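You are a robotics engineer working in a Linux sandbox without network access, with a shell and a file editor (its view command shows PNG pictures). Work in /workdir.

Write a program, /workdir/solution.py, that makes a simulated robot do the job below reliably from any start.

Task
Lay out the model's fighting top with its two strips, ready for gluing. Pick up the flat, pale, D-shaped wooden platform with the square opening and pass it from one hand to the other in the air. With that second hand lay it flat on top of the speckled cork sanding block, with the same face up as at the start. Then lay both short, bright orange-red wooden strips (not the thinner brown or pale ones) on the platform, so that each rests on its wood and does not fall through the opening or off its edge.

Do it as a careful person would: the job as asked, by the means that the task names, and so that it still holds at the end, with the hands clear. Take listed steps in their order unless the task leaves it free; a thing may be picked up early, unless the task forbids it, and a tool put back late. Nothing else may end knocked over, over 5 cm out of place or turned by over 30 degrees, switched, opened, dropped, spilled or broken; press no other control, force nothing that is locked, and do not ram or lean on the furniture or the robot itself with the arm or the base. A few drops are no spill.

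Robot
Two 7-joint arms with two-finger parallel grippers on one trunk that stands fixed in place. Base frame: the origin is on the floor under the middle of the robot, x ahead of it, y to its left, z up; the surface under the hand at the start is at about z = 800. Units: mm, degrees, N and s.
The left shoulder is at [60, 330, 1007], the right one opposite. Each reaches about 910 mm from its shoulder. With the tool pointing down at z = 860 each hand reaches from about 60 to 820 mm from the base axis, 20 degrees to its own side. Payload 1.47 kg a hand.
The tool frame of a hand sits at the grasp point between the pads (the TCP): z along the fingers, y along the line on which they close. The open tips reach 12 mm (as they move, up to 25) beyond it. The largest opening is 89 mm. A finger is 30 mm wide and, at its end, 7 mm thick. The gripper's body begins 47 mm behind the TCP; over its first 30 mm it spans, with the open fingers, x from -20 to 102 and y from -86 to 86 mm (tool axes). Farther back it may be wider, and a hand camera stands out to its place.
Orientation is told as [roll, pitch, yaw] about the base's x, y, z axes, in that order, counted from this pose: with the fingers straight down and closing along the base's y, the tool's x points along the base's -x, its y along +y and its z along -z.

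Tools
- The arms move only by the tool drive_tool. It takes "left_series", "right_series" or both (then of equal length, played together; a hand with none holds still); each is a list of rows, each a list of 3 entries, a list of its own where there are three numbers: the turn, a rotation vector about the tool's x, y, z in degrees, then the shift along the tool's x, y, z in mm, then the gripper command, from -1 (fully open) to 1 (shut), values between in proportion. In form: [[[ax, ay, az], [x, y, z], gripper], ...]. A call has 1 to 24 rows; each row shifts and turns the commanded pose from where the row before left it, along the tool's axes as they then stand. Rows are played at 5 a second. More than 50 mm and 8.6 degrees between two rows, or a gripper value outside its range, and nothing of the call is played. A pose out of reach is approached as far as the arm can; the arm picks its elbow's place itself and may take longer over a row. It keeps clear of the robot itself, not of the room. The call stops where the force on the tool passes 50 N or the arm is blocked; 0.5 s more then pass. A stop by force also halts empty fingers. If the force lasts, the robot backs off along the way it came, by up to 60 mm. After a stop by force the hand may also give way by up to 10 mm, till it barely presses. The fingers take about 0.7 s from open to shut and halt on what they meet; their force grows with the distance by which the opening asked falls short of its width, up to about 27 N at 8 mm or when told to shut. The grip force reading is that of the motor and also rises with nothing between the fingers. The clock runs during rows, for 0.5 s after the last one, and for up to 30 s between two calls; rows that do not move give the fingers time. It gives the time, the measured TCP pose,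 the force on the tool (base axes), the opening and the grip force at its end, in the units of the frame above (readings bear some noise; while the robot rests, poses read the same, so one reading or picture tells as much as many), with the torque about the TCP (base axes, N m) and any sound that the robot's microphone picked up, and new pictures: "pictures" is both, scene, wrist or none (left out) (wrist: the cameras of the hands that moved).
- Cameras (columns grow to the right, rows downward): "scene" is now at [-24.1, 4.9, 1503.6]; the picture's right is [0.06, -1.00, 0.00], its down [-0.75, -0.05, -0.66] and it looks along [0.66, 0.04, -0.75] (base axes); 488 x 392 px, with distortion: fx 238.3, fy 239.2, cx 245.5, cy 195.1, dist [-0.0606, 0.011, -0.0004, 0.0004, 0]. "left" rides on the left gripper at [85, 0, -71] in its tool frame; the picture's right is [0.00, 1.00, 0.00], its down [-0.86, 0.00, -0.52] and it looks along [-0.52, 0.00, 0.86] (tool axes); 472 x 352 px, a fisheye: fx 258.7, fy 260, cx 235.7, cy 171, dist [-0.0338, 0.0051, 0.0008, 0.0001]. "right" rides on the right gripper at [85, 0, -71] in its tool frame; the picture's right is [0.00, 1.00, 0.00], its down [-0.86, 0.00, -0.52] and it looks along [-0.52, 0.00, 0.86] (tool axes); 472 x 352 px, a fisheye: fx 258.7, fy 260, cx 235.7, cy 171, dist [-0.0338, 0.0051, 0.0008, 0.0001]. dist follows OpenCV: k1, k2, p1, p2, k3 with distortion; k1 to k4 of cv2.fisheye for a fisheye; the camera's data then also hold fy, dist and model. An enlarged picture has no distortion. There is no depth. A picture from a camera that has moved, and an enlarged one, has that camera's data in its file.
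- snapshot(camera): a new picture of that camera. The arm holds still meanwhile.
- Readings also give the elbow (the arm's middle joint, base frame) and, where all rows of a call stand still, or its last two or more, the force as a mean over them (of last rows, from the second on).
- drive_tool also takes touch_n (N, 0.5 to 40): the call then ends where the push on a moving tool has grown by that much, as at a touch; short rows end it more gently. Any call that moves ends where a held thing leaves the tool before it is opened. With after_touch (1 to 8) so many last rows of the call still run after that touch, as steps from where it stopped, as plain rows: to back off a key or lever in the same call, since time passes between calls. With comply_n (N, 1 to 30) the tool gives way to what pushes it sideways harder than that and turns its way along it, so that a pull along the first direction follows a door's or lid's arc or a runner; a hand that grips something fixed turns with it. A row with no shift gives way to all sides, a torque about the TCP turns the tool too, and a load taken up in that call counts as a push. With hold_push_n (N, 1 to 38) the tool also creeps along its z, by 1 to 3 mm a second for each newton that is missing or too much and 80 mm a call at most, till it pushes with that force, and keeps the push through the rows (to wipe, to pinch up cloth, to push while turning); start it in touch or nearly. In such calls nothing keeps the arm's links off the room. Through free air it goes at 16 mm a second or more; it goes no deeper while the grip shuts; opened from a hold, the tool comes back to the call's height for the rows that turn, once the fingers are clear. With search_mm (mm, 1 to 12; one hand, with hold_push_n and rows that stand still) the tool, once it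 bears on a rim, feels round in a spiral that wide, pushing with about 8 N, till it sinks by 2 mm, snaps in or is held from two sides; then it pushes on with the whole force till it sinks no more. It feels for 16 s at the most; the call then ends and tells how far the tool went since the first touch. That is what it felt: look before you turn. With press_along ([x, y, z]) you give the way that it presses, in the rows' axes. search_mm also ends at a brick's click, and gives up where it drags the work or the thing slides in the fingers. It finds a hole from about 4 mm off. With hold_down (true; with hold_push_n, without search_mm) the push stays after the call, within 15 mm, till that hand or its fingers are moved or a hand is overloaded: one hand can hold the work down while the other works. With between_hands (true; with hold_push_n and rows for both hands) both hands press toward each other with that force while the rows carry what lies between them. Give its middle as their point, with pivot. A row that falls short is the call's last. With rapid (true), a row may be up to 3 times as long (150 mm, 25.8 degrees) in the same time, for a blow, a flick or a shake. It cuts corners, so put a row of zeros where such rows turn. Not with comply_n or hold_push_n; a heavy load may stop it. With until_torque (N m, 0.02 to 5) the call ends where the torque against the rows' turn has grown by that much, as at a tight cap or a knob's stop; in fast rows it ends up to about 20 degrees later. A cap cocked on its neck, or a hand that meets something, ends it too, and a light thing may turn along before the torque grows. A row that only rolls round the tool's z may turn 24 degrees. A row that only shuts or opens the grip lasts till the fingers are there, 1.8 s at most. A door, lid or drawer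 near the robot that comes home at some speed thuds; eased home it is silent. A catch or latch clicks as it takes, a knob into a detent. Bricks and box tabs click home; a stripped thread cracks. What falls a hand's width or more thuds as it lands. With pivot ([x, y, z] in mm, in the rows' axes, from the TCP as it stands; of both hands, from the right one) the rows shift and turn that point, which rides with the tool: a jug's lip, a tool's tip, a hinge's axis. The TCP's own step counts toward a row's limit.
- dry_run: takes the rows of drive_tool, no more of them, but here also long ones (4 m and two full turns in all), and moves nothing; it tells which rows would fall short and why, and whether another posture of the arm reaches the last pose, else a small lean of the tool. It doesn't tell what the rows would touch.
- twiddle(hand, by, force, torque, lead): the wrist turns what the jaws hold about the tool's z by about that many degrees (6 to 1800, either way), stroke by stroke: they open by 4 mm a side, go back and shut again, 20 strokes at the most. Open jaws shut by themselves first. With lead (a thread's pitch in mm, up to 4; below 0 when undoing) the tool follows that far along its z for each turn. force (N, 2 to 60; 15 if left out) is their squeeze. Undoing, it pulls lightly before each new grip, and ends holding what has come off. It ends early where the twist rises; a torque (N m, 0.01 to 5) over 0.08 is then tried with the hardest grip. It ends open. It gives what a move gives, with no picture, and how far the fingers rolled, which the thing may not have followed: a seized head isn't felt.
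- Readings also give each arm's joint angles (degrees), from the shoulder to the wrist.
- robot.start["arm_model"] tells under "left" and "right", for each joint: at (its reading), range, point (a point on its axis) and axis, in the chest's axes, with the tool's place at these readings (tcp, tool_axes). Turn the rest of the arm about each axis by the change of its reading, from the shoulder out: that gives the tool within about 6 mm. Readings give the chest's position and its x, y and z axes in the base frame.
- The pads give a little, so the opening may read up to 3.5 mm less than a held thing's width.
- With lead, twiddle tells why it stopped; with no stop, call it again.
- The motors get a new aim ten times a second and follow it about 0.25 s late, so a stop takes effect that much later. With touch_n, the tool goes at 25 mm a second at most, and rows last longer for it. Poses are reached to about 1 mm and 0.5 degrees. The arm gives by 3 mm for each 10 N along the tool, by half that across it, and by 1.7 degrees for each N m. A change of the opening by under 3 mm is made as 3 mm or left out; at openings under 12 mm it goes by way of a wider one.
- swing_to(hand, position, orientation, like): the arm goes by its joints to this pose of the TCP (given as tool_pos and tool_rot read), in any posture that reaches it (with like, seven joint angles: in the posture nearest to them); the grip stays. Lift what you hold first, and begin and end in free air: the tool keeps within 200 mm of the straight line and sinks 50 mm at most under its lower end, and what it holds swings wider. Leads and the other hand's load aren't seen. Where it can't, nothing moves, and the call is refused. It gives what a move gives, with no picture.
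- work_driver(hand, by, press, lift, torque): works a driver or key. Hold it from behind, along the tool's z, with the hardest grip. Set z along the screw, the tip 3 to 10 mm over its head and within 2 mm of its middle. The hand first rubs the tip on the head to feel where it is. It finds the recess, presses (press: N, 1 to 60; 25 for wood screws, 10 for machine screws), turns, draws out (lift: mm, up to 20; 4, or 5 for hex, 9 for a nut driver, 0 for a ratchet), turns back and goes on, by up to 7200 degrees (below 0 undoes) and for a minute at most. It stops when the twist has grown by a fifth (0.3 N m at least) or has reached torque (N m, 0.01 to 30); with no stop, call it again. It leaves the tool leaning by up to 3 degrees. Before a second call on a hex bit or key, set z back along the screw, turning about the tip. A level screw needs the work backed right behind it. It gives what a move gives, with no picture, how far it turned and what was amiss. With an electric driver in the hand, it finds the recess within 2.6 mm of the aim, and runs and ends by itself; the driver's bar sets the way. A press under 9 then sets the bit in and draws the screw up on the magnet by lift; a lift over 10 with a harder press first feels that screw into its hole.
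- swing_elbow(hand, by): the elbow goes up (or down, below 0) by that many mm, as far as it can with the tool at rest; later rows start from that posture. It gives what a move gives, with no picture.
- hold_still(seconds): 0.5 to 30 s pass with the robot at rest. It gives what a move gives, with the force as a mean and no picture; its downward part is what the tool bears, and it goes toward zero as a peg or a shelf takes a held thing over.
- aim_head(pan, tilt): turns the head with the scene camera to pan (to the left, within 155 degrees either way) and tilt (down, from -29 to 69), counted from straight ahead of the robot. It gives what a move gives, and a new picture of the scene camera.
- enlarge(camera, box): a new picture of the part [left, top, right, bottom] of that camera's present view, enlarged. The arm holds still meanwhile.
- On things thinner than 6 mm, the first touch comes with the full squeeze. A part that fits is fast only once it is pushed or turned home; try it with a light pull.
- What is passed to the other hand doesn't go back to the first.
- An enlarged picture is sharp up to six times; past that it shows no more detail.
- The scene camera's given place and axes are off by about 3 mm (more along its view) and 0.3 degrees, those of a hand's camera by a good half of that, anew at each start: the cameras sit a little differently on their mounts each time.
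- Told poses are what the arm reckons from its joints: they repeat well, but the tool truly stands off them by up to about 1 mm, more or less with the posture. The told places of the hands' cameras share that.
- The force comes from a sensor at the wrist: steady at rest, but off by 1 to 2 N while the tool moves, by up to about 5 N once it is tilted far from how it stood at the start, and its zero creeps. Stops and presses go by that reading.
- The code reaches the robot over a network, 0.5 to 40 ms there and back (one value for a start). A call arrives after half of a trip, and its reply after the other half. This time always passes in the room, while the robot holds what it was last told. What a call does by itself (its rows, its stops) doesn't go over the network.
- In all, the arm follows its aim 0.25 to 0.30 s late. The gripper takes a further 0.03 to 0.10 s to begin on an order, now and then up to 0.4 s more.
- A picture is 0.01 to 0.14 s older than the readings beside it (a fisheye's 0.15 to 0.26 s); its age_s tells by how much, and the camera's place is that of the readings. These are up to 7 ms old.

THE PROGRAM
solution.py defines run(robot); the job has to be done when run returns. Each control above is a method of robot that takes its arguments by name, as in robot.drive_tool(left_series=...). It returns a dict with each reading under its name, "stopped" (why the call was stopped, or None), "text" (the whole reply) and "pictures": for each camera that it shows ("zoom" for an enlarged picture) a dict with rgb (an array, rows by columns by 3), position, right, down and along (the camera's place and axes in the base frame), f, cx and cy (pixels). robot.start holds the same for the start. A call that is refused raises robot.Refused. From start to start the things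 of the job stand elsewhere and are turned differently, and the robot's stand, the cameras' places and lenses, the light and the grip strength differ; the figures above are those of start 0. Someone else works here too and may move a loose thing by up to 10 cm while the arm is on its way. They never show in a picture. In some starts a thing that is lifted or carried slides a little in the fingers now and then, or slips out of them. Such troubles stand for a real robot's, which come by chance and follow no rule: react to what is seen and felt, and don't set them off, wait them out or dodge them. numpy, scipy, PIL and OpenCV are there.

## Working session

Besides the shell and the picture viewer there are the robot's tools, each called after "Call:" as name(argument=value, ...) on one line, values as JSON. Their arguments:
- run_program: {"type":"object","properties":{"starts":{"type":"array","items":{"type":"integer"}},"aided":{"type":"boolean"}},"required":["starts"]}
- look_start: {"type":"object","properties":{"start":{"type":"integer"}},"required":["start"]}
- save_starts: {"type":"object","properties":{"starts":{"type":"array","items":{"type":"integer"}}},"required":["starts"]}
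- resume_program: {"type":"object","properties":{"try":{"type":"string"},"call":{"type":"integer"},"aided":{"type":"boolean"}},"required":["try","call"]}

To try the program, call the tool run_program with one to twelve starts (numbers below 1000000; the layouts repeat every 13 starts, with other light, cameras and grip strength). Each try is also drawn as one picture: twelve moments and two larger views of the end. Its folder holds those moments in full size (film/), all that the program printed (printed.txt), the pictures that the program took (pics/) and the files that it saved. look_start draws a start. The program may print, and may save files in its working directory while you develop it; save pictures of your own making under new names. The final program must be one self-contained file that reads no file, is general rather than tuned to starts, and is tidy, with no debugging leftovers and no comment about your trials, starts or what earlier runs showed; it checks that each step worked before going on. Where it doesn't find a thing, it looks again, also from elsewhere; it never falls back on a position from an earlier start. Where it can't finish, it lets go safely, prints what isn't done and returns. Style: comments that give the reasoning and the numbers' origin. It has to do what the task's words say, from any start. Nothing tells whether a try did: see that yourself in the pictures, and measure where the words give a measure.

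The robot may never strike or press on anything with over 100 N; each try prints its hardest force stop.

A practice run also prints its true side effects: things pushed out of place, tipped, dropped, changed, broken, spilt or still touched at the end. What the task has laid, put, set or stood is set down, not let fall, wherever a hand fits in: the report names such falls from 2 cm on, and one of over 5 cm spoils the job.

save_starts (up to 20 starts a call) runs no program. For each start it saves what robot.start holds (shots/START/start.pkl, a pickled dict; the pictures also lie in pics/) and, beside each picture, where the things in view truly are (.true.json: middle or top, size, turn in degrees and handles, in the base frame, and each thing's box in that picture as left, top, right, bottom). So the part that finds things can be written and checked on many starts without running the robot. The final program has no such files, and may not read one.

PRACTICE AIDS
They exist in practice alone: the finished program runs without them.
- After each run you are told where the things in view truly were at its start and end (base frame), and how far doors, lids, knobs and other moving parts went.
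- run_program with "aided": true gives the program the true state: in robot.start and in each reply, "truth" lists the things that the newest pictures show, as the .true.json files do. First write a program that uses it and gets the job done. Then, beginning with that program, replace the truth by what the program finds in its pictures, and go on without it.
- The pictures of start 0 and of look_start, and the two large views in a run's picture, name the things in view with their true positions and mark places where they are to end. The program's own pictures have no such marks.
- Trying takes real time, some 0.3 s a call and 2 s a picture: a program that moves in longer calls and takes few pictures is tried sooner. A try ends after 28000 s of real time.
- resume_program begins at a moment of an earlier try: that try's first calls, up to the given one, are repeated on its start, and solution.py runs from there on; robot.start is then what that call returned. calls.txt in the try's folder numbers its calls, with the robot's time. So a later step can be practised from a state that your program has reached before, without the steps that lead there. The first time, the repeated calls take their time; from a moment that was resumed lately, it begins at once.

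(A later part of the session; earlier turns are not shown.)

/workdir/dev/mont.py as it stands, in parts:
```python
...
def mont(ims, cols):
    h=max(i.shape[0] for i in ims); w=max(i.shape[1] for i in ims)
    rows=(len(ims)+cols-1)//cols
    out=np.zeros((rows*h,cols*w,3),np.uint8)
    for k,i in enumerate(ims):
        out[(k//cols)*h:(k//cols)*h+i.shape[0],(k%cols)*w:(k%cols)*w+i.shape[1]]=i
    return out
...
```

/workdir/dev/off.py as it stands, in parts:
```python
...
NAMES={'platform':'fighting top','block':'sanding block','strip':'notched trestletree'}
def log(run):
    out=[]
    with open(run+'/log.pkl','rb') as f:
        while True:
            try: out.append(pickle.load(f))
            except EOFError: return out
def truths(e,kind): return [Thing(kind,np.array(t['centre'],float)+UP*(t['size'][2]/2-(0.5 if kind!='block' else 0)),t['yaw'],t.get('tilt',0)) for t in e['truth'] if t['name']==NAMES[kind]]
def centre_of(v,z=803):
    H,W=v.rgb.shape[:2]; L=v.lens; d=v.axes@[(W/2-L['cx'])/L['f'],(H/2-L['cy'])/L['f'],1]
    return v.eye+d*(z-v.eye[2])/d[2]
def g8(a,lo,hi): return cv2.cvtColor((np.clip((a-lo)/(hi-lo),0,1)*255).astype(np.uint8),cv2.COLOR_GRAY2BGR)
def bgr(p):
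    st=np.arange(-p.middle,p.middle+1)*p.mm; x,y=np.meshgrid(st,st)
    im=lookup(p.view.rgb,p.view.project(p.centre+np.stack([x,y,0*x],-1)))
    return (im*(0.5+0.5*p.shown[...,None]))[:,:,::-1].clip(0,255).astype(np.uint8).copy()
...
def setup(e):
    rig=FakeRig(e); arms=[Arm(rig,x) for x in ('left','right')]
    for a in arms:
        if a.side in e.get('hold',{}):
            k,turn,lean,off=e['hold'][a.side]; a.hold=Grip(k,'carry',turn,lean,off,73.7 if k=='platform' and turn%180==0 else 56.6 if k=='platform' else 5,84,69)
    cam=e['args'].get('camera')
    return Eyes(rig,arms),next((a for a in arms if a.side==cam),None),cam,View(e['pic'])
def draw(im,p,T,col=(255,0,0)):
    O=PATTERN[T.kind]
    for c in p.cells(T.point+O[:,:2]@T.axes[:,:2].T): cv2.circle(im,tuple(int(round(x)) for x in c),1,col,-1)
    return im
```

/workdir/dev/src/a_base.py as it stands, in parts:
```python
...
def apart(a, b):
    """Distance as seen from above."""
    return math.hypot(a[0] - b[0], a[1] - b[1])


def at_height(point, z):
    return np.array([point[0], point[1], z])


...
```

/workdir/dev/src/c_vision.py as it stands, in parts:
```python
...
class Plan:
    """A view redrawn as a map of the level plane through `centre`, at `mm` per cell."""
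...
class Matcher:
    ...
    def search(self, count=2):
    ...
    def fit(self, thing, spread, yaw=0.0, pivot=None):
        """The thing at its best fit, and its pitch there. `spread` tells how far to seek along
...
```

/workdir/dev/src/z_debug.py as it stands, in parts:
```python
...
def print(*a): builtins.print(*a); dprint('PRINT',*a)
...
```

```bash
cd /workdir && cat dev/src/d_job.py
```

```text
@dataclass(frozen=True, eq=False)
class Grip:
    kind: str
    purpose: str
    turn: float
    lean: float
    offset: np.ndarray
    width: float
    opening: float
    ask: float
    cost: float = 0.0

    def stance(self, point, yaw):
        stance = Stance(point, yaw + self.turn, self.lean)
        return stance.shifted(-stance.axes @ self.offset)

    def fits(self, reading):
        return abs(reading - self.width) < 3


def make_grip(kind, purpose, turn, lean, ahead, width, opening, ask, depth=0.0, cost=0.0):
    offset = toe(width) + [ahead, 0, THIN + depth] @ Stance(np.zeros(3), 0, lean).axes
    return Grip(kind, purpose, turn, lean, offset, width, opening, ask, cost)


def patch_middle(lean):
    return min(15.0, (cos(lean) ** 2 - sin(lean) ** 2) / max(sin(lean) * cos(lean), 1e-3))


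PASSING_GRIPS = [make_grip("platform", "pass", 0, 58, 7.0, 73.7, 84, 69),
                 make_grip("platform", "pass", 180, 58, 23.5, 73.7, 84, 69, cost=0.5)]
CARRYING_GRIPS = [make_grip("platform", "carry", turn, lean, patch_middle(lean) - 5 * cos(turn),
                            73.7, 84, 69, cost=lean / 30)
                  for lean in (20, 32, 45, 55) for turn in (0, 180)] \
    + [make_grip("platform", "carry", turn, lean, patch_middle(lean), 56.6, 66, 52, cost=1 + lean / 30)
       for lean in (20, 32, 45, 55) for turn in (90, -90)]
STRIP_GRIPS = [make_grip("strip", "carry", turn, lean, patch_middle(lean), 5, 20, 0, cost=lean / 25)
               for lean in (0, 15, 30, 45) for turn in (0, 180)]
RAKES = [make_grip("strip", "rake", turn, lean, -14, 16, 16, 16, cost=9)
         for lean in (30, 38, 45) for turn in (90, -90)]


def taking_grip(given):
    giver_ahead = (Stance(np.zeros(3), 0, given.lean).axes @ (given.offset - toe(given.width)))[0]
    least, most = (26.0, 30.0) if given.turn == 0 else (9.5, 15.0)
    ahead = max(least, 32.5 - giver_ahead)
    if ahead > most:
        raise Trouble("the first hand leaves no room on the platform")
    return make_grip("platform", "carry", 180 - given.turn, 60, ahead, 73.7, 85, 69, depth=7)


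class Job:
    HOVER = 55.0
    PASS_HEIGHT = BENCH + 75
    SEAT = 23.5
    UNDERSIDE = np.vstack([corners((-15,), (-50, 0, 50), (-30, -10)), corners((-20,), (-86, 0, 86), (-47, -77)),
                           corners((-45,), (0,), (-130, -170))])

    def __init__(self, robot):
        self.rig = Rig(robot)
        self.arms = [Arm(self.rig, side) for side in ("left", "right")]
        self.eyes = Eyes(self.rig, self.arms)
        self.taker = self.block = None
        self.passed = self.laid = False

    def other(self, arm):
        return self.arms[arm is self.arms[0]]

    def holder(self):
        return next((arm for arm in self.arms if arm.hold), None)

    def find(self, kind, wanted=lambda thing: True):
        def found():
            return [thing for thing in self.eyes.all(kind) if wanted(thing)]

        if not found():
            for arm in self.arms:
                if not arm.hold:
                    arm.park()
            if self.holder():
                self.stand_aside(self.holder())
            if not self.eyes.search(found):
                raise Unfinished(f"the {kind} is nowhere to be seen")
        return max(found(), key=lambda thing: thing.point[2])

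    def approach(self, options):
        """options: (cost, arm, hover stance, later stances, payload)"""
        options = sorted((option for option in options if option[0] < math.inf), key=lambda option: option[0])
        for _, arm, hover, then, payload in options[:12]:
            if not self.other(arm).hold:
                self.other(arm).park()
            route = arm.route(hover, *then)
            if route:
                arm.follow(route)
                return arm, payload
        raise Trouble("no hand finds a way")

    def size_up_block(self):
        """The head places things to 2 cm only, so a free hand takes a close look at the block."""
        if self.find("block") is not self.block:
            self.block, options = self.find("block"), []
            for arm in self.arms:
                yaw = bearing(self.block.point - arm.shoulder)
                for lean, ahead in ((30, 55), (55, 105)) if not arm.hold else ():
                    stance = Stance(self.block.point + 100 * UP - ahead * heading(yaw), yaw, lean)
                    options.append((arm.strain(stance) + lean / 30, arm, stance, [], None))
            arm, _ = self.approach(options)
            self.block = self.eyes.measure(arm, self.block)
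        return self.block

    def crowding(self, stance, grip):
        """A penalty where the hand would bear on the block."""
        tips = corners((-15, 15), (-grip.opening / 2 - 7, grip.opening / 2 + 7), (toe(grip.opening)[2],))
        points = stance.point + np.vstack([tips, self.UNDERSIDE]) @ stance.axes.T
        return 20 * ((self.block.margin(points) > -8) & (points[:, 2] < self.block.point[2] + 4)).any()

    def reach_for(self, thing, choices):
        options = []
        for cost, arm, grip in choices:
            stance = grip.stance(thing.point, thing.yaw)
            cost += grip.cost + arm.strain(stance) + self.crowding(stance, grip) * (thing.point[2] < BENCH + 20)
            options.append((cost, arm, stance.shifted(UP * self.HOVER), [stance], grip))
        arm, grip = self.approach(options)
        arm.set_jaws(WIDE_OPEN)
        thing = self.eyes.measure(arm, thing)
        stance = grip.stance(thing.point, thing.yaw)
        swing = (toe(grip.width) - toe(grip.opening))[2] * cos(grip.lean)
        arm.asked = grip.opening
        arm.follow([stance.shifted(UP * 30)], step=10)
        height = arm.lower(stance.shifted(-UP * swing))
        if height > 8:
            raise Trouble(f"something is in the way of the {arm.side} hand")
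        arm.follow([stance.shifted(UP * (max(height, -3.5) + 0.3))])
        return arm, grip, thing

    def take(self, arm, grip, thing):
        arm.set_jaws(grip.ask)
        if not grip.fits(arm.read("width")):
            arm.set_jaws(grip.opening)
            raise Trouble(f"the {arm.side} hand missed the {thing.kind}")
        arm.hold = grip
        self.eyes.known.remove(thing)
        arm.rise(self.HOVER)

    def rake(self, arm, grip, strip):
        way = -heading(arm.stance().yaw)
        for pull in range(30, 130, 10):
            if min(arm.strain(plain.stance(strip.point + way * pull, strip.yaw)) for plain in STRIP_GRIPS) < 2:
                break
        arm.follow([arm.stance().shifted(UP * 0.3 + way * (pull + 9))], step=4, touch_n=10)
        self.eyes.known[self.eyes.known.index(strip)] = replace(strip, point=strip.point + way * pull)
        arm.follow([arm.stance().shifted(UP * self.HOVER - way * 25)], step=15)

    def set_down(self, arm, point, yaw, supported=lambda: True):
        grip = arm.hold
        stance = grip.stance(point, yaw)
        arm.follow([stance.shifted(UP * 25)], step=15)
        height = arm.lower(stance, margin=9)
        if not (supported() and -7 < height < 12):
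            raise Trouble(f"the {grip.kind} doesn't come to rest where it should")
        arm.hold = None
        self.eyes.known.append(Thing(grip.kind, point, yaw))
        arm.set_jaws(grip.width + 10)
        arm.rise(self.HOVER)
        arm.set_jaws(WIDE_OPEN)

    def put_aside(self, arm):
        """Set the held thing down on the bare bench, where it is easy to take up again."""
        grips = PASSING_GRIPS if arm.hold.kind == "platform" else STRIP_GRIPS
        options, here = [], arm.stance()
        for spot in self.eyes.free_spots():
            point = spot + UP * THIN
            for twist in range(-90, 91, 30):
                yaw = bearing(point - arm.shoulder) + twist - arm.hold.turn
                stance = arm.hold.stance(point, yaw)
                again = min(grip.cost + arm.strain(grip.stance(point, yaw)) for grip in grips)
                cost = arm.strain(stance) + 2 * again + self.crowding(stance, arm.hold) \
                    + apart(point, here.point) / 100 + abs(wrap(stance.yaw - here.yaw)) / 90
                options.append((cost, arm, stance.shifted(UP * self.HOVER), [stance], (point, yaw)))
        self.set_down(arm, *self.approach(options)[1])

    def stand_aside(self, arm):
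        """Take a loaded hand out of the head's view, keeping it over the bench."""
        options = []
        for spot in self.eyes.free_spots():
            stance = Stance(at_height(spot, arm.TRAVEL), bearing(spot - arm.shoulder), arm.hold.lean)
            aside = arm.outward * (bearing(spot) - bearing(self.eyes.hint))
            options.append((arm.strain(stance) + abs(aside - 35) / 5, arm, stance, [], None))
        self.approach(options)

    def layings(self, arm, grip, block):
        """Options for laying the platform on the block."""
        for turn in range(0, 360, 45):
            yaw = block.yaw + turn
            straddles = (turn + grip.turn) % 180 == 0 and grip.width > SIZE["block"][1]
            point = block.point + UP * THIN + (0 if straddles else 5) * heading(yaw + grip.turn)
            stance = grip.stance(point, yaw)
            cost = arm.strain(stance) + (0 if straddles else 10 if turn % 90 else 8)
            yield cost, arm, stance.shifted(UP * 40), [stance], (point, yaw)

    def pass_platform(self):
        block = self.size_up_block()
        if not self.holder():
            choices = []
            for arm in self.arms:
                if arm is not self.taker:
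                    lay = min(way[0] for way in self.layings(self.other(arm), taking_grip(PASSING_GRIPS[0]), block))
                    choices += [(lay, arm, grip) for grip in PASSING_GRIPS]
                    choices += [(lay + 12, arm, grip) for grip in CARRYING_GRIPS]
            self.take(*self.reach_for(self.find("platform"), choices))
        giver = self.holder()
        if giver.hold.purpose != "pass":
            return self.put_aside(giver)
        taker, grip = self.other(giver), taking_grip(giver.hold)
        options, here = [], giver.load().point
        for spot in self.eyes.free_spots():
            point = at_height(spot, self.PASS_HEIGHT)
            for across in range(-30, 31, 15):
                yaw = -90 * giver.outward + across - giver.hold.turn
                stance = giver.hold.stance(point, yaw)
                cost = giver.strain(stance) + taker.strain(grip.stance(point, yaw)) \
                    + (apart(point, here) + apart(point, block.point)) / 150
                options.append((cost, giver, stance, [], (point, yaw)))
        _, (point, yaw) = self.approach(options)
        taker.asked = grip.opening
        taker.go(grip.stance(point, yaw).behind(70))
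        giver.hold = self.eyes.measure_hold(giver)
        grip = taking_grip(giver.hold)
        giver.follow([giver.hold.stance(point, yaw)])
        stance = grip.stance(point, yaw)
        taker.follow([stance.behind(40)], step=20)
        taker.follow([stance], step=5, touch_n=5)
        taker.set_jaws(grip.ask)
        if not grip.fits(taker.read("width")):
            taker.set_jaws(grip.opening)
            raise Trouble("the second hand missed the platform")
        taker.hold, giver.hold, self.taker = grip, None, taker
        giver.set_jaws(WIDE_OPEN)
        giver.draw_back(70)
        taker.check_hold()
        self.passed = True

    def lay_platform(self):
        arm, block = self.taker, self.size_up_block()
        if not arm.hold:
            choices = [(min(way[0] for way in self.layings(arm, grip, block)), arm, grip)
                       for grip in CARRYING_GRIPS]
            self.take(*self.reach_for(self.find("platform"), choices))
        _, (point, yaw) = self.approach(self.layings(arm, arm.hold, block))
        arm.hold = self.eyes.measure_hold(arm)
        self.set_down(arm, point, yaw, lambda: self.eyes.cork_shows(arm) or self.eyes.forget(block))
        self.laid = True
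        self.eyes.measure(arm, self.find("platform"))

    def seat(self, platform, side):
        return platform.point + platform.axes @ [1.5, side * self.SEAT, THIN]

    def side_of(self, strip, platform):
        """The side of the opening on which a strip lies securely, or 0."""
        u, v, _ = platform.local(strip.point)
        secure = abs(u) < 14 and 18 < abs(v) < 32 and abs(wrap(strip.yaw - platform.yaw, 180)) < 25
        return int(np.sign(v)) if secure else 0

    def lay_strip(self, platform, side):
        if not self.holder():
            strip = self.find("strip", lambda strip: not self.side_of(strip, platform))
            choices = [(min(arm.strain(grip.stance(self.seat(platform, side), platform.yaw + turn))
                            for turn in (0, 180)), arm, grip)
                       for arm in self.arms for grip in STRIP_GRIPS]
            choices += [(0, arm, rake) for arm in self.arms for rake in RAKES
                        if abs(arm.twist(rake.stance(strip.point, strip.yaw))) < 60]
            arm, grip, strip = self.reach_for(strip, choices)
            if grip.purpose == "rake":
                return self.rake(arm, grip, strip)
            self.take(arm, grip, strip)
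        arm, options = self.holder(), []
        for turn in (0, 180):
            stance = arm.hold.stance(self.seat(platform, side), platform.yaw + turn)
            cost = arm.strain(stance) + abs(arm.twist(stance) - arm.twist(arm.stance())) / 180
            options.append((cost, arm, stance.shifted(UP * 40), [stance], turn))
        _, turn = self.approach(options)
        arm.hold = self.eyes.measure_hold(arm)
        platform = self.eyes.measure(arm, platform)
        self.set_down(arm, self.seat(platform, side), platform.yaw + turn,
                      lambda: apart(self.eyes.measure(arm, platform).point, platform.point) < 5)
        platform = self.find("platform")
        self.eyes.measure(arm, platform, *(strip for strip in self.eyes.all("strip")
                                           if platform.margin(strip.point) > 0))

    def step(self):
        """Do the next thing that is due. Returns what that was, or None if nothing is left."""
        if not self.passed:
            self.due = "passing the platform, laying it and laying the strips"
            self.pass_platform()
            return True
        if self.laid:
            block, platform = self.find("block"), self.find("platform")
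            self.laid = platform.point[2] > block.point[2] and block.margin(platform.point) > 12
        if not self.laid:
            self.due = "laying the platform and the strips"
            if self.holder() and self.holder().hold.kind == "strip":
                self.put_aside(self.holder())
            self.lay_platform()
            return True
        free = {1, -1} - {self.side_of(strip, platform) for strip in self.eyes.all("strip")}
        if free:
            self.due = f"laying {len(free)} of the strips"
            self.lay_strip(platform, max(free))
        return bool(free)

    def back_off(self):
        for arm in self.arms:
            arm.check_hold()
        for arm in self.arms:
            if not arm.hold and arm.pose()[0][2] < arm.TRAVEL + 10:
                arm.draw_back(60)
            if not arm.hold:
                arm.asked = WIDE_OPEN
                arm.park()
        for arm in self.arms:
            if arm.hold and arm.pose()[0][2] < arm.TRAVEL - 20:
                arm.rise(arm.TRAVEL - arm.pose()[0][2])

    def do(self):
        in_a_row = 0
        for _ in range(30):
            try:
                if in_a_row:
                    self.back_off()
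                    if in_a_row % 2 == 0 and self.holder():
                        self.put_aside(self.holder())
                if not self.step():
                    return
                in_a_row = 0
            except Trouble as trouble:
                print(f"Trying again: {trouble}.")
                in_a_row += 1
                if in_a_row > 8:
                    break
        raise Unfinished("repeated tries didn't help")

    def leave(self):
        """Let go of what is held, on the bench, and take both hands away."""
        for _ in range(3):
            try:
                self.back_off()
                if self.holder():
                    self.put_aside(self.holder())
                    self.back_off()
                return
            except Trouble as trouble:
                print(f"While clearing the hands: {trouble}.")


def run(robot):
    job = Job(robot)
    try:
        job.do()
        print("Done: the platform lies on the block with both strips on it.")
    except Unfinished as reason:
        print(f"Not done: {job.due}; {reason}.")
    job.leave()
```

```bash
cd /workdir && cat dev/src/z_debug.py dev/show.sh dev/off.py dev/mont.py
```

```text
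import builtins
_dbg=open('debug.txt','w',buffering=1)
def dprint(*a): builtins.print(*a,file=_dbg)
def print(*a): builtins.print(*a); dprint('PRINT',*a)
np.set_printoptions(precision=1,suppress=True,linewidth=200)
_call=Rig.call; _TAG=['']
def _logged(self,name,**k):
    r=_call(self,name,**k); self.n=getattr(self,'n',0)+1
    if name=='drive_tool':
        h='left' if 'left_series' in k else 'right'
        dprint(self.n,f"t{r['t']:.0f}",h[0],len(k[h+'_series']),'p',np.array(r[h+'_tool_pos']),'r',np.array(r[h+'_tool_rot']).round(),'q',np.array(r[h+'_joint angles']).astype(int),'ez',int(r[h+'_elbow'][2]),'w',r[h+'_width'],'F',np.array(r[h+'_contact_force']),('' if not r['stopped'] else 'TOUCH' if 'changed by' in r['stopped'] else r['stopped'][:110]))
    elif name=='dry_run':
        if 'every row is in reach' not in r['text']: dprint(self.n,'DRY',r['text'][:170].replace('\n',' '))
    elif name in('snapshot','enlarge'): dprint(self.n,name,k)
    elif name=='swing_to':
        h=k['hand']; dprint(self.n,f"t{r['t']:.0f}",'SWING',h,'p',np.array(r[h+'_tool_pos']),'q',np.array(r[h+'_joint angles']).astype(int),'ez',int(r[h+'_elbow'][2]),r['stopped'])
    else: dprint(self.n,name,k,r['stopped'])
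    if r.get('pictures') and 'truth' in r:
        import pickle
        with open('log.pkl','ab') as f: pickle.dump(dict(n=self.n,name=name,args=k,pic=list(r['pictures'].values())[0],truth=r['truth'],now={a:b for a,b in self.now.items() if a not in('pictures','truth','text','arm_model')},tag='/'.join(_TAG[1:]),hold={a.side:(a.hold.kind,a.hold.turn,a.hold.lean,a.hold.offset) for a in _ARMS if a.hold}),f)
    return r
Rig.call=_logged
def _trace(cls,name):
    f=getattr(cls,name)
    def g(self,*a,**k):
        dprint('>>',name,*[x.side if isinstance(x,Arm) else (x.kind,x.point,round(x.yaw,1)) if isinstance(x,Thing) else '' if callable(x) or isinstance(x,(list,View)) else (x.purpose,x.turn,x.lean) if isinstance(x,Grip) else x for x in a])
        _TAG.append(name)
        try: r=f(self,*a,**k)
        finally: _TAG.pop()
        if name in('approach','lower'): dprint('<<',name,r if name=='lower' else (r[0].side,(r[1].purpose,r[1].turn,r[1].lean) if isinstance(r[1],Grip) else r[1]))
        return r
    setattr(cls,name,g)
for _n in ('size_up_block','reach_for','take','rake','put_aside','stand_aside','pass_platform','lay_platform','lay_strip','set_down','approach','back_off'): _trace(Job,_n)
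for _n in ('measure','measure_hold','cork_shows','search','search_tile'): _trace(Eyes,_n)
_NAMES={'platform':'fighting top','block':'sanding block','strip':'notched trestletree'}
def _err(rig,t):
    T=[x for x in rig.now.get('truth',[]) if x['name']==_NAMES[t.kind]]
    if not T: return ''
    x=min(T,key=lambda x:apart(x['centre'],t.point)); d=t.point-np.array(x['centre'])-UP*x['size'][2]/2
    return f"err {d} {wrap(t.yaw-x['yaw'],PERIOD[t.kind]):.1f} tilt {x.get('tilt')}"
_sight=Eyes.sightings
def _sightings(self,camera,view,kind,centre,radius):
    r=_sight(self,camera,view,kind,centre,radius)
    for t in r:
        if t.score>0.5 or radius<200: dprint('   SIGHT',camera,kind,int(radius),t.point,f'{t.yaw:.1f} s{t.score:.2f}',_err(self.rig,t))
    return r
Eyes.sightings=_sightings
_mh=Eyes.measure_hold
def _measure_hold(self,arm):
    dprint('   HOLD before',arm.hold.offset,round(arm.hold.lean,1),_err(self.rig,arm.load()))
    g=_mh(self,arm); old=arm.hold; arm.hold=g
    dprint('   HOLD after',g.offset,round(g.lean,1),_err(self.rig,arm.load())); arm.hold=old
    return g
Eyes.measure_hold=_measure_hold
_strips=Plan.strips
def _pstrips(self):
    r=_strips(self)
    for b in getattr(self,'blobs',[]):
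        if b[1]>35 and b[2]<14: dprint('      blob',b[0],f'{b[1]:.1f} x {b[2]:.1f} red {b[3]:.2f} light {b[4]:.1f}')
    return r
Plan.strips=_pstrips
_trace(Arm,'lower')
_ARMS=[]
_ai=Arm.__init__
def _arm_init(self,*a): _ai(self,*a); _ARMS.append(self)
Arm.__init__=_arm_init
#!/bin/sh
# compact view of a debug log
grep -v -E '^[0-9]+ (t[0-9]+ ([lr]|SWING) |snapshot|enlarge)' $1/debug.txt | sed 's/np.float64//g; s/array//g' | cut -c1-${2:-150} | grep -v -E 'search_tile|>> approach|lower S|SIGHT scene [a-z]* 230| s0.[0-3]|>> measure|size_up|>> cork'
import pickle,glob,sys,numpy as np,cv2,time
sys.path.insert(0,'/workdir/dev')
from mont import mont
def dprint(*a): pass
src=''.join(open('/workdir/dev/src/'+f).read() for f in ('a_base.py','b_arm.py','c_vision.py','c_eyes.py','d_job.py'))
exec(src)
np.set_printoptions(precision=1,suppress=True,linewidth=200)
NAMES={'platform':'fighting top','block':'sanding block','strip':'notched trestletree'}
def log(run):
    out=[]
    with open(run+'/log.pkl','rb') as f:
        while True:
            try: out.append(pickle.load(f))
            except EOFError: return out
def truths(e,kind): return [Thing(kind,np.array(t['centre'],float)+UP*(t['size'][2]/2-(0.5 if kind!='block' else 0)),t['yaw'],t.get('tilt',0)) for t in e['truth'] if t['name']==NAMES[kind]]
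def centre_of(v,z=803):
    H,W=v.rgb.shape[:2]; L=v.lens; d=v.axes@[(W/2-L['cx'])/L['f'],(H/2-L['cy'])/L['f'],1]
    return v.eye+d*(z-v.eye[2])/d[2]
def g8(a,lo,hi): return cv2.cvtColor((np.clip((a-lo)/(hi-lo),0,1)*255).astype(np.uint8),cv2.COLOR_GRAY2BGR)
def bgr(p):
    st=np.arange(-p.middle,p.middle+1)*p.mm; x,y=np.meshgrid(st,st)
    im=lookup(p.view.rgb,p.view.project(p.centre+np.stack([x,y,0*x],-1)))
    return (im*(0.5+0.5*p.shown[...,None]))[:,:,::-1].clip(0,255).astype(np.uint8).copy()
class FakeRig:
    def __init__(s,e): s.now=e['now']
def setup(e):
    rig=FakeRig(e); arms=[Arm(rig,x) for x in ('left','right')]
    for a in arms:
        if a.side in e.get('hold',{}):
            k,turn,lean,off=e['hold'][a.side]; a.hold=Grip(k,'carry',turn,lean,off,73.7 if k=='platform' and turn%180==0 else 56.6 if k=='platform' else 5,84,69)
    cam=e['args'].get('camera')
    return Eyes(rig,arms),next((a for a in arms if a.side==cam),None),cam,View(e['pic'])
def draw(im,p,T,col=(255,0,0)):
    O=PATTERN[T.kind]
    for c in p.cells(T.point+O[:,:2]@T.axes[:,:2].T): cv2.circle(im,tuple(int(round(x)) for x in c),1,col,-1)
    return im
import cv2, numpy as np, sys
def mont(ims, cols):
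    h=max(i.shape[0] for i in ims); w=max(i.shape[1] for i in ims)
    rows=(len(ims)+cols-1)//cols
    out=np.zeros((rows*h,cols*w,3),np.uint8)
    for k,i in enumerate(ims):
        out[(k//cols)*h:(k//cols)*h+i.shape[0],(k%cols)*w:(k%cols)*w+i.shape[1]]=i
    return out
if __name__=='__main__':
    cv2.imwrite(sys.argv[1],mont([cv2.imread(f) for f in sys.argv[3:]],int(sys.argv[2])))
```

```bash
cd /workdir && sh dev/show.sh runs/018_start6 170 | head -120; echo ------; grep -n -E '>> search$|>> search |aim_head|SWING|snapshot' runs/018_start7/debug.txt | head -60 | cut -c1-150
```

```text
>> pass_platform
>> search 
   SIGHT scene platform 80 [737.7 102.1 804.5] 273.6 s0.63 err [ 6.7  5.1 -2. ] -0.4 tilt 0
   SIGHT scene block 105 [ 525.6 -158.1  830. ] 104.2 s0.90 err [2.6 2.9 0. ] 0.2 tilt 0
   SIGHT scene block 105 [ 533.6 -180.7  830. ] -0.6 s0.41 err [ 10.6 -19.7   0. ] 75.4 tilt 0
      blob [ 716.3 -139.7  804.5] 52.3 x 4.6 red 0.64 light 4.5
      blob [ 715.9 -140.   804.5] 53.8 x 4.8 red 0.70 light 4.5
   SIGHT scene strip 65 [ 715.9 -140.   804.5] 114.4 s0.70 err [ 5.9  3.  -2. ] 1.4 tilt 0
   SIGHT scene platform 80 [1013.   148.2  804.5] 181.0 s0.64 err [282.   51.2  -2. ] -93.0 tilt 0
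   SIGHT scene platform 80 [972.8 161.9 804.5] 180.0 s0.50 err [241.8  64.9  -2. ] -94.0 tilt 0
      blob [472.6 224.9 804.5] 53.0 x 5.6 red 0.66 light 4.4
      blob [472.5 224.4 804.5] 53.8 x 5.6 red 0.75 light 4.4
   SIGHT scene strip 65 [472.5 224.4 804.5] 79.7 s0.75 err [1.5 3.4 1. ] 0.7 tilt 0
<< approach ('left', None)
   SIGHT left block 105 [ 525.1 -161.9  830. ] 104.5 s0.92 err [ 2.1 -0.9  0. ] 0.5 tilt 0
   SIGHT left block 105 [ 524.9 -160.1  830. ] 104.4 s0.89 err [1.9 0.9 0. ] 0.4 tilt 0
>> search 
   SIGHT scene platform 80 [737.7 102.1 804.5] 273.7 s0.65 err [ 6.7  5.1 -2. ] -0.3 tilt 0
   SIGHT scene platform 80 [976.7 138.1 804.5] 180.6 s0.48 err [245.7  41.1  -2. ] -93.4 tilt 0
   SIGHT scene platform 80 [972.6 161.9 804.5] 179.9 s0.48 err [241.6  64.9  -2. ] -94.1 tilt 0
   SIGHT right platform 230 [740.9 110.4 804.5] 275.0 s0.57 err [ 9.9 13.4 -2. ] 1.0 tilt 0
   SIGHT right platform 80 [740.6 110.2 804.5] 278.0 s0.44 err [ 9.6 13.2 -2. ] 4.0 tilt 0
   SIGHT right platform 230 [ 859.2 -202.   804.5] 270.0 s0.51 err [ 128.2 -299.    -2. ] -4.0 tilt 0
   SIGHT right platform 230 [ 816.8 -681.7  804.5] 183.3 s0.55 err [  85.8 -778.7   -2. ] -90.7 tilt 0
   SIGHT right platform 230 [ 815.  -658.9  804.5] 188.1 s0.55 err [  84.  -755.9   -2. ] -85.9 tilt 0
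   SIGHT right platform 230 [ 818.2 -715.9  804.5] 182.7 s0.55 err [  87.2 -812.9   -2. ] -91.3 tilt 0
100 aim_head {'pan': 43.7, 'tilt': 38.6} None
   SIGHT scene platform 80 [732.3 101.6 804.5] 273.7 s0.68 err [ 1.3  4.6 -2. ] -0.3 tilt 0
   SIGHT scene platform 80 [786.4  87.9 804.5] -0.0 s0.50 err [55.4 -9.1 -2. ] 86.0 tilt 0
>> reach_for ('platform', ([732.3, 101.6, 804.5]), (273.7)) 
<< approach ('left', ('pass', 0, 58))
   SIGHT left platform 80 [732.   96.  804.5] 274.2 s0.83 err [ 1. -1. -2.] 0.2 tilt 0
   SIGHT left platform 80 [783.6  94.5 804.5] 270.6 s0.48 err [52.6 -2.5 -2. ] -3.4 tilt 0
<< lower 1.8014330791187376
>> take left ('pass', 0, 58) ('platform', ([732. ,  96. , 804.5]), (274.2))
<< approach ('left', (([529. ,   2.3, 875. ]), -90))
   HOLD before [-8.7  0.  22.1] 58 err [-0.3 -1.4  0. ] 0.1 tilt 0
   hold fits [(0.81, 0.0), (0.81, 0.8), (0.81, 0.8)]
   HOLD after [-9.1 -0.  21.6] 58.1 err [-0.3 -0.8  1. ] 0.1 tilt 0
>> lay_platform
<< approach ('right', (([ 525.1, -161.9,  833. ]), (284.47043472478015)))
   HOLD before [ 6.7  0.  35.3] 60 err [ 0.1 -0.5 -0.4] 0.3 tilt 0
   hold fits [(0.86, 0.0), (0.86, -0.6), (0.86, -0.6)]
   HOLD after [ 6.   0.  34.1] 60.1 err [ 0.5 -2.9 -0.4] 0.3 tilt 0
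>> set_down right [ 525.1 -161.9  833. ] 284.47043472478015 
<< lower 0.1056888423483997
   cork [[1. 1. 1. 1. 1. 1. 1. 1. 1.]]
   SIGHT right platform 80 [ 524.6 -161.1  833. ] 284.1 s0.86 err [ 0.6 -2.1 -0.5] 0.1 tilt 0
>> lay_strip ('platform', ([ 524.6, -161.1,  833. ]), (284.1)) 1
>> reach_for ('strip', ([ 715.9, -140. ,  804.5]), 114.4) 
<< approach ('left', ('carry', 180, 45))
      blob [ 711.3 -143.7  804.5] 54.3 x 5.5 red 0.74 light 4.4
   SIGHT left strip 65 [ 711.3 -143.7  804.5] 113.1 s0.74 err [ 1.3 -0.7 -2. ] 0.1 tilt 0
<< lower 1.5100254929950552
>> take left ('carry', 180, 45) ('strip', ([ 711.3, -143.7,  804.5]), 113.1)
<< approach ('left', 180)
   HOLD before [-12.9   0.   22.8] 45 err [ 0.  -0.6  0.1] 0.1 tilt 4
   HOLD after [-12.9  -0.   22.8] 45.3 err [ 0.  -0.6  0.1] 0.1 tilt 4
   SIGHT left platform 80 [ 525.  -160.5  833. ] 284.6 s0.75 err [ 1.  -1.5 -0.5] 0.6 tilt 0
>> set_down left [ 548.1 -156.   836. ] 464.5631442950329 
<< lower 0.5131982978505221
   SIGHT left platform 80 [ 525.5 -160.5  833. ] 284.0 s0.72 err [ 0.5 -0.5  0.5] 0.0 tilt 0
   SIGHT left platform 80 [ 526.6 -160.1  833. ] 284.1 s0.83 err [ 0.6 -1.1 -0.5] 0.1 tilt 0
      blob [ 550.6 -155.1  836. ] 54.9 x 5.2 red 0.79 light 4.2
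   SIGHT left strip 65 [ 550.6 -155.1  836. ] 105.2 s0.79 err [ 1.6 -1.1 -0.5] 0.2 tilt 0
>> lay_strip ('platform', ([ 526.6, -160.1,  833. ]), (284.1)) -1
>> reach_for ('strip', ([472.5, 224.4, 804.5]), 79.7) 
<< approach ('right', ('carry', 0, 15))
      blob [471.2 221.6 804.5] 55.7 x 5.3 red 0.77 light 4.2
   SIGHT right strip 65 [471.2 221.6 804.5] 79.0 s0.77 err [0.2 0.6 1. ] 0.0 tilt 0
<< lower -1.9114272119414863
>> take right ('carry', 0, 15) ('strip', ([471.2, 221.6, 804.5]), 79.0)
<< approach ('right', 180)
   HOLD before [-10.9   0.   22.9] 15 err [-0.7  1.3  0.1] 0.0 tilt 1
      blob [ 534.  -140.3  875.6] 42.2 x 4.1 red 0.77 light 4.1
   HOLD after [-10.9  -0.   22.9] 15.0 err [-0.7  1.3  0.1] 0.0 tilt 1
   SIGHT right platform 80 [ 526.3 -159.4  833. ] 284.3 s0.84 err [ 0.3 -0.4 -0.5] 0.3 tilt 0
>> set_down right [ 503.9 -166.6  836. ] 464.2998261456005 
<< lower 0.05208313587365865
   SIGHT right platform 80 [ 526.8 -160.   833. ] 283.0 s0.82 err [ 0.8 -1.   0.5] -1.0 tilt 0
   SIGHT right platform 80 [ 524.9 -159.7  833. ] 283.9 s0.85 err [ 0.9  0.3 -0.5] -0.1 tilt 0
      blob [ 502.5 -168.5  836. ] 57.0 x 5.3 red 0.80 light 4.0
      blob [ 548.9 -154.6  836. ] 56.8 x 5.5 red 0.77 light 4.2
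   SIGHT right strip 65 [ 502.5 -168.5  836. ] 104.1 s0.80 err [-0.5 -0.5 -0.5] 0.1 tilt 0
   SIGHT right strip 65 [ 548.9 -154.6  836. ] 105.2 s0.77 err [ 0.9  0.4 -0.5] 0.2 tilt 0
      blob [ 502.5 -168.5  836. ] 57.1 x 5.4 red 0.80 light 4.0
      blob [ 548.9 -154.6  836. ] 56.8 x 5.5 red 0.77 light 4.2
   SIGHT right strip 65 [ 502.5 -168.5  836. ] 104.1 s0.80 err [-0.5 -0.5 -0.5] 0.1 tilt 0
   SIGHT right strip 65 [ 548.9 -154.6  836. ] 105.2 s0.77 err [ 0.9  0.4 -0.5] 0.2 tilt 0
PRINT Done: the platform lies on the block with both strips on it.
>> back_off
------
3:1 t4 SWING left p [ 196.3  705.7 1089.5] q [-80 -31   8 132   6  59  -4] ez 1283 None
4:2 t8 SWING right p [ 197.3 -705.9 1090.4] q [-80 -31   8 132   6  59  -5] ez 1284 None
5:>> search 
6:3 snapshot {'camera': 'scene'}
78:32 snapshot {'camera': 'left'}
83:35 t80 SWING left p [ 194.8  706.4 1090.3] q [-80 -31   7 132   6  59  -4] ez 1284 None
84:>> search 
85:36 snapshot {'camera': 'scene'}
138:60 snapshot {'camera': 'left'}
169:76 snapshot {'camera': 'right'}
203:93 aim_head {'pan': 38.4, 'tilt': 51.3} None
204:94 snapshot {'camera': 'scene'}
251:116 aim_head {'pan': -41.6, 'tilt': 51.3} None
252:117 snapshot {'camera': 'scene'}
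265:123 snapshot {'camera': 'left'}
288:139 snapshot {'camera': 'left'}
302:148 t336 SWING left p [ 196.2  706.2 1090.3] q [-80 -31   7 131   6  59  -4] ez 1284 None
307:151 snapshot {'camera': 'right'}
319:157 snapshot {'camera': 'right'}
326:162 snapshot {'camera': 'right'}
336:166 snapshot {'camera': 'right'}
355:177 snapshot {'camera': 'right'}
360:179 snapshot {'camera': 'right'}
372:185 snapshot {'camera': 'right'}
380:190 snapshot {'camera': 'right'}
390:193 t396 SWING right p [ 196.7 -705.9 1090.4] q [-80 -31   8 131   6  59  -5] ez 1284 None
395:197 snapshot {'camera': 'left'}
414:208 snapshot {'camera': 'left'}
419:210 snapshot {'camera': 'left'}
431:216 snapshot {'camera': 'left'}
439:221 snapshot {'camera': 'left'}
454:224 t437 SWING left p [ 197.9  704.6 1089.6] q [-80 -31   8 132   6  59  -4] ez 1283 None
```

```bash
cd /workdir && grep -E 'SIGHT scene' runs/018_start7/debug.txt | head -60 | cut -c1-170; ls shots | tr '\n' ' '; ls shots/0 shots/0/pics; cat shots/0/pics/000_scene.true.json | head -80
```

```text
   SIGHT scene platform 230 [727.3  98.2 804.5] 275.5 s0.71 err [-3.7  1.2 -2. ] 1.5 tilt 0
   SIGHT scene platform 80 [726.3  97.4 804.5] 273.8 s0.62 err [-4.7  0.4 -2. ] -0.2 tilt 0
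   SIGHT scene platform 80 [689.6 133.  804.5] 179.4 s0.41 err [-41.4  36.   -2. ] -94.6 tilt 0
   SIGHT scene block 230 [506.   12.9 830. ] 5.7 s0.87 err [-5.   0.9  0. ] 0.7 tilt 0
   SIGHT scene block 230 [506.   12.9 830. ] 5.7 s0.87 err [-5.   0.9  0. ] 0.7 tilt 0
   SIGHT scene block 105 [485.7  11.2 830. ] 4.7 s0.85 err [-25.3  -0.8   0. ] -0.3 tilt 0
   SIGHT scene block 105 [506.2  12.8 830. ] 5.4 s0.89 err [-4.8  0.8  0. ] 0.4 tilt 0
   SIGHT scene strip 230 [833.4 -53.8 804.5] -170.0 s0.68 err [ 477.4 -180.8    1. ] -87.0 tilt 0
   SIGHT scene strip 65 [832.6 -53.8 804.5] -170.0 s0.74 err [-8.4  0.2 -2. ] 0.0 tilt 0
   SIGHT scene strip 230 [351.5 127.4 804.5] 95.8 s0.69 err [-4.5  0.4  1. ] -1.2 tilt 0
   SIGHT scene strip 65 [351.6 126.7 804.5] 95.6 s0.76 err [-4.4 -0.3  1. ] -1.4 tilt 0
   SIGHT scene platform 230 [727.5  98.3 804.5] 275.8 s0.78 err [-3.5  1.3 -2. ] 1.8 tilt 0
   SIGHT scene platform 80 [726.2  97.3 804.5] 273.8 s0.62 err [-4.8  0.3 -2. ] -0.2 tilt 0
   SIGHT scene platform 80 [689.6 132.9 804.5] 179.3 s0.41 err [-41.4  35.9  -2. ] -94.7 tilt 0
   SIGHT scene platform 230 [993.3 137.5 804.5] 182.1 s0.54 err [262.3  40.5  -2. ] -91.9 tilt 0
   SIGHT scene platform 230 [1005.8   94.   804.5] 90.6 s0.52 err [274.8  -3.   -2. ] 176.6 tilt 0
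   SIGHT scene platform 230 [727.4  98.5 804.5] 274.8 s0.73 err [-3.6  1.5 -2. ] 0.8 tilt 0
   SIGHT scene platform 80 [726.4  97.4 804.5] 273.9 s0.62 err [-4.6  0.4 -2. ] -0.1 tilt 0
   SIGHT scene platform 80 [679.7 135.7 804.5] 179.1 s0.39 err [-51.3  38.7  -2. ] -94.9 tilt 0
   SIGHT scene platform 230 [727.5  98.4 804.5] 275.6 s0.78 err [-3.5  1.4 -2. ] 1.6 tilt 0
   SIGHT scene platform 80 [726.4  97.4 804.5] 273.8 s0.62 err [-4.6  0.4 -2. ] -0.2 tilt 0
   SIGHT scene platform 80 [780.9  94.4 804.5] 90.1 s0.45 err [49.9 -2.6 -2. ] 176.1 tilt 0
   SIGHT scene platform 230 [993.2 137.4 804.5] 181.2 s0.52 err [262.2  40.4  -2. ] -92.8 tilt 0
   SIGHT scene platform 230 [1005.2   93.9  804.5] 90.6 s0.52 err [274.2  -3.1  -2. ] 176.6 tilt 0
   SIGHT scene platform 230 [727.9  97.8 804.5] 275.7 s0.72 err [-3.1  0.8 -2. ] 1.7 tilt 0
   SIGHT scene platform 230 [ 641.4 -210.7  804.5] -1.2 s0.52 err [ -89.6 -307.7   -2. ] 84.8 tilt 0
   SIGHT scene platform 80 [726.9  96.9 804.5] 273.9 s0.64 err [-4.1 -0.1 -2. ] -0.1 tilt 0
   SIGHT scene platform 80 [680.1 132.7 804.5] 179.9 s0.40 err [-50.9  35.7  -2. ] -94.1 tilt 0
   SIGHT scene platform 230 [993.1 140.1 804.5] 180.8 s0.53 err [262.1  43.1  -2. ] -93.2 tilt 0
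   SIGHT scene platform 230 [729.6  99.6 804.5] 274.8 s0.74 err [-1.4  2.6 -2. ] 0.8 tilt 0
   SIGHT scene platform 80 [728.2  98.7 804.5] 273.7 s0.67 err [-2.8  1.7 -2. ] -0.3 tilt 0
   SIGHT scene platform 80 [749.6  56.1 804.5] 0.3 s0.00 err [ 18.6 -40.9  -2. ] 86.3 tilt 0
0 1 10 11 12 13 14 15 16 17 18 19 2 20 21 22 23 24 25 26 27 28 29 3 30 31 32 33 34 35 36 37 38 39 4 40 41 42 43 44 45 46 47 48 49 5 50 51 52 6 7 8 9 shots/0:
pics
start.pkl

shots/0/pics:
000_left.json
000_left.png
000_left.true.json
000_right.json
000_right.png
000_right.true.json
000_scene.json
000_scene.png
000_scene.true.json
{"time_s": 0.0, "things": [{"name": "fighting top", "centre": [822.0, 140.0, 805.0], "size": [57.0, 74.0, 3.0], "yaw": 86.0, "tilt": 0, "foot_top_z": [803.0, 806.0], "box": [220, 148, 234, 160]}, {"name": "sanding block", "centre": [507.0, 55.0, 815.0], "size": [110.0, 62.0, 30.0], "yaw": 39.0, "tilt": 0, "foot_top_z": [800.0, 830.0], "box": [226, 193, 257, 224]}, {"name": "notched trestletree", "centre": [732.0, -151.0, 805.0], "size": [54.0, 5.0, 3.0], "yaw": -131.0, "tilt": 0, "foot_top_z": [803.0, 806.0]}, {"name": "notched trestletree", "centre": [413.0, 328.0, 802.0], "size": [54.0, 5.0, 3.0], "yaw": 162.0, "tilt": 0, "foot_top_z": [800.0, 803.0], "box": [157, 221, 167, 234]}, {"name": "pin vice", "centre": [721.0, 241.0, 810.0], "size": [81.0, 14.0, 14.0], "yaw": -22.0, "tilt": 9, "foot_top_z": [802.0, 817.0], "box": [196, 162, 207, 174]}]}
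```

```bash
cd /workdir && cat > /tmp/a.py <<'E'
from off import *
ims=[]
for run in sorted(glob.glob('runs/01[478]_*')):
    L=log(run); k=0
    for e in L:
        if e['name']!='enlarge' or e['args']['camera']!='scene': continue
        T=truths(e,'platform')
        if not T: continue
        T=T[0]
        eyes,arm,cam,v=setup(e)
        b=e['args']['box']
        if b[2]-b[0]>90 or apart(centre_of(v),T.point)>25: continue
        p=Plan(v,at_height(T.point,804.5),60,0.42)
        m=Matcher('platform',p)
        s=max((m.fit(g,[1.5,1.5,14,0,0,3])[0] for g in m.search()),key=lambda t:t.score)
        im=bgr(p); cv2.putText(im,f'{run[5:]} {s.score:.2f}',(2,14),0,.5,(0,0,255))
        tint=p.blue+np.minimum(p.red,0)
        ims+= [draw(im,p,s),g8(tint,-0.8,0)]
        k+=1
        if k>=1: break
cv2.imwrite('/tmp/m.png',mont(ims,6))
print(len(ims))
E
PYTHONPATH=dev:$PYTHONPATH python3 /tmp/a.py
```

```text
18
```

View /tmp/m.png

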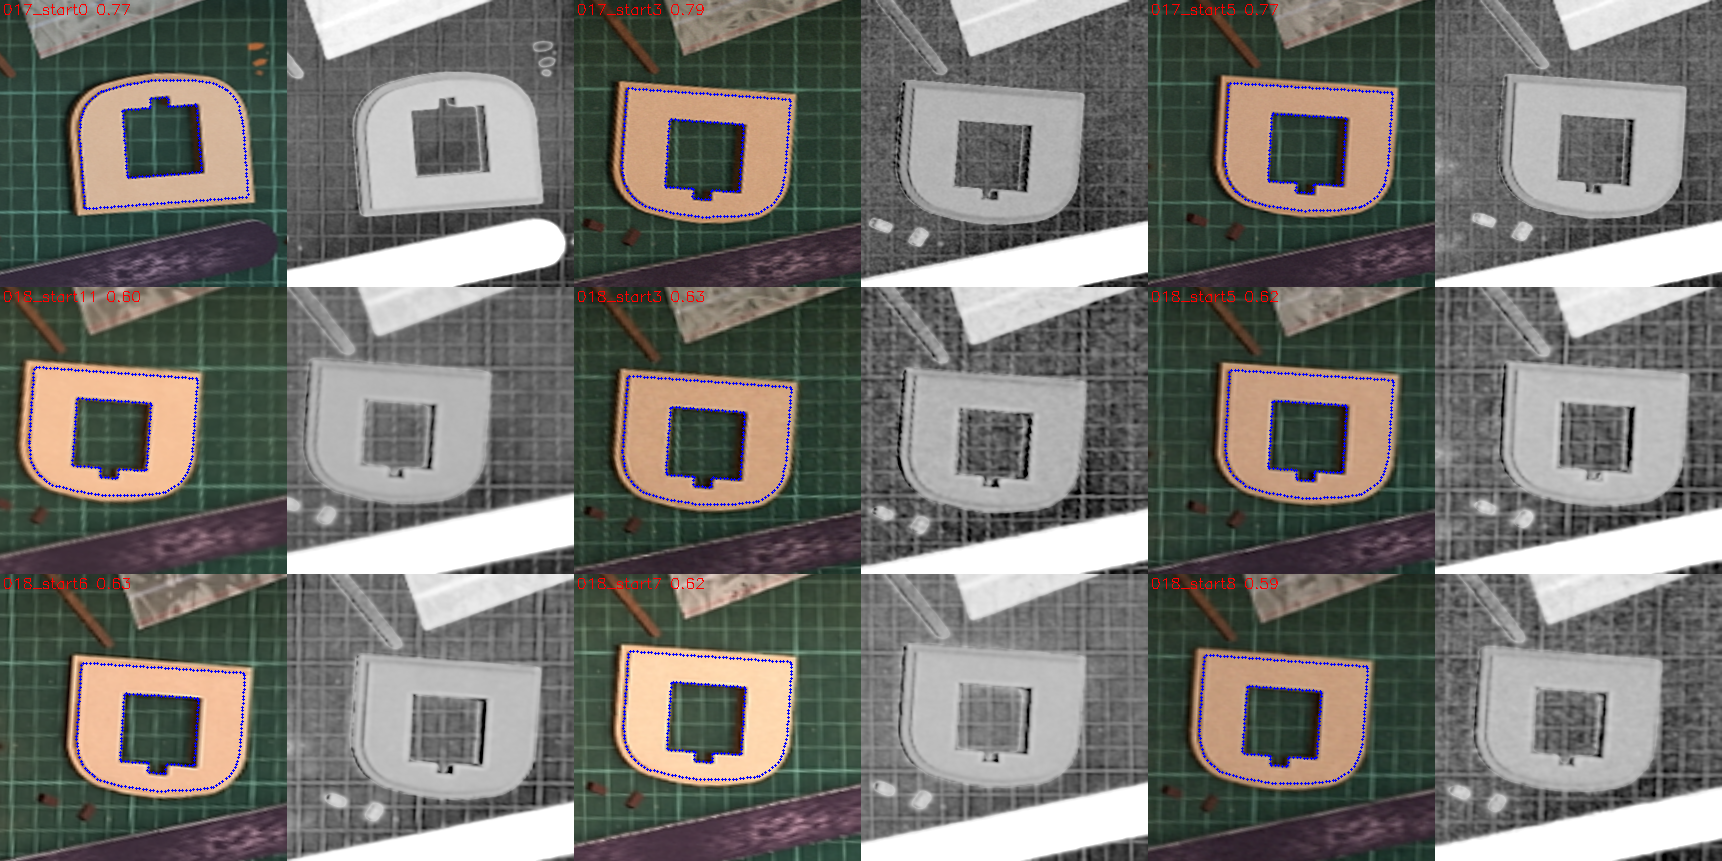

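```bash
cd /workdir && cat > /tmp/a.py <<'E'
from off import *
ims=[]
for run in sorted(glob.glob('runs/01[78]_*')):
    L=log(run); k=0; seen=[]
    for e in L:
        if e['name']!='enlarge': continue
        T=truths(e,'platform')
        eyes,arm,cam,v=setup(e)
        b=e['args']['box']
        if e['tag'].split('/')[-1]!='search_tile' or b[2]-b[0]>90: continue
        c=centre_of(v)
        if any(apart(c,t.point)<50 for kind in NAMES for t in truths(e,kind)) or any(apart(c,s)<40 for s in seen): continue
        seen.append(c)
        p=Plan(v,at_height(c,804.5),80,0.6)
        m=Matcher('platform',p)
        s=max((m.fit(g,[1.5,1.5,14,0,0,3])[0] for g in m.search()),key=lambda t:t.score)
        im=bgr(p); cv2.putText(im,f'{run[5:]} {cam} {s.score:.2f} {c[:2].astype(int)}',(2,14),0,.4,(0,0,255))
        ims+= [draw(im,p,s)]
    print(run,[e['args']['box'] for e in L if e['name']=='enlarge'][:3],L[1]['pic']['rgb'].shape)
cv2.imwrite('/tmp/m.png',mont(ims[:24],6))
print(len(ims))
E
PYTHONPATH=dev:$PYTHONPATH python3 /tmp/a.py
```

```text
runs/017_start0 [[191, 148, 303, 232], [210, 142, 245, 165], [211, 184, 269, 230]] (392, 488, 3)
runs/017_start3 [[191, 112, 288, 183], [195, 159, 246, 201], [191, 112, 288, 183]] (392, 488, 3)
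runs/017_start5 [[198, 128, 295, 200], [219, 128, 250, 149], [259, 168, 310, 210]] (392, 488, 3)
runs/018_start11 [[199, 157, 301, 232], [210, 143, 292, 208], [207, 190, 289, 255]] (392, 488, 3)
runs/018_start3 [[191, 112, 288, 183], [180, 147, 262, 212], [192, 90, 273, 155]] (392, 488, 3)
runs/018_start5 [[198, 128, 295, 200], [194, 105, 275, 171], [244, 156, 325, 221]] (392, 488, 3)
runs/018_start6 [[198, 195, 296, 270], [195, 179, 276, 244], [249, 214, 330, 280]] (392, 488, 3)
runs/018_start7 [[192, 140, 297, 219], [178, 129, 259, 194], [197, 164, 278, 229]] (392, 488, 3)
runs/018_start8 [[194, 190, 299, 271], [192, 170, 273, 235], [236, 230, 317, 296]] (392, 488, 3)
143
```

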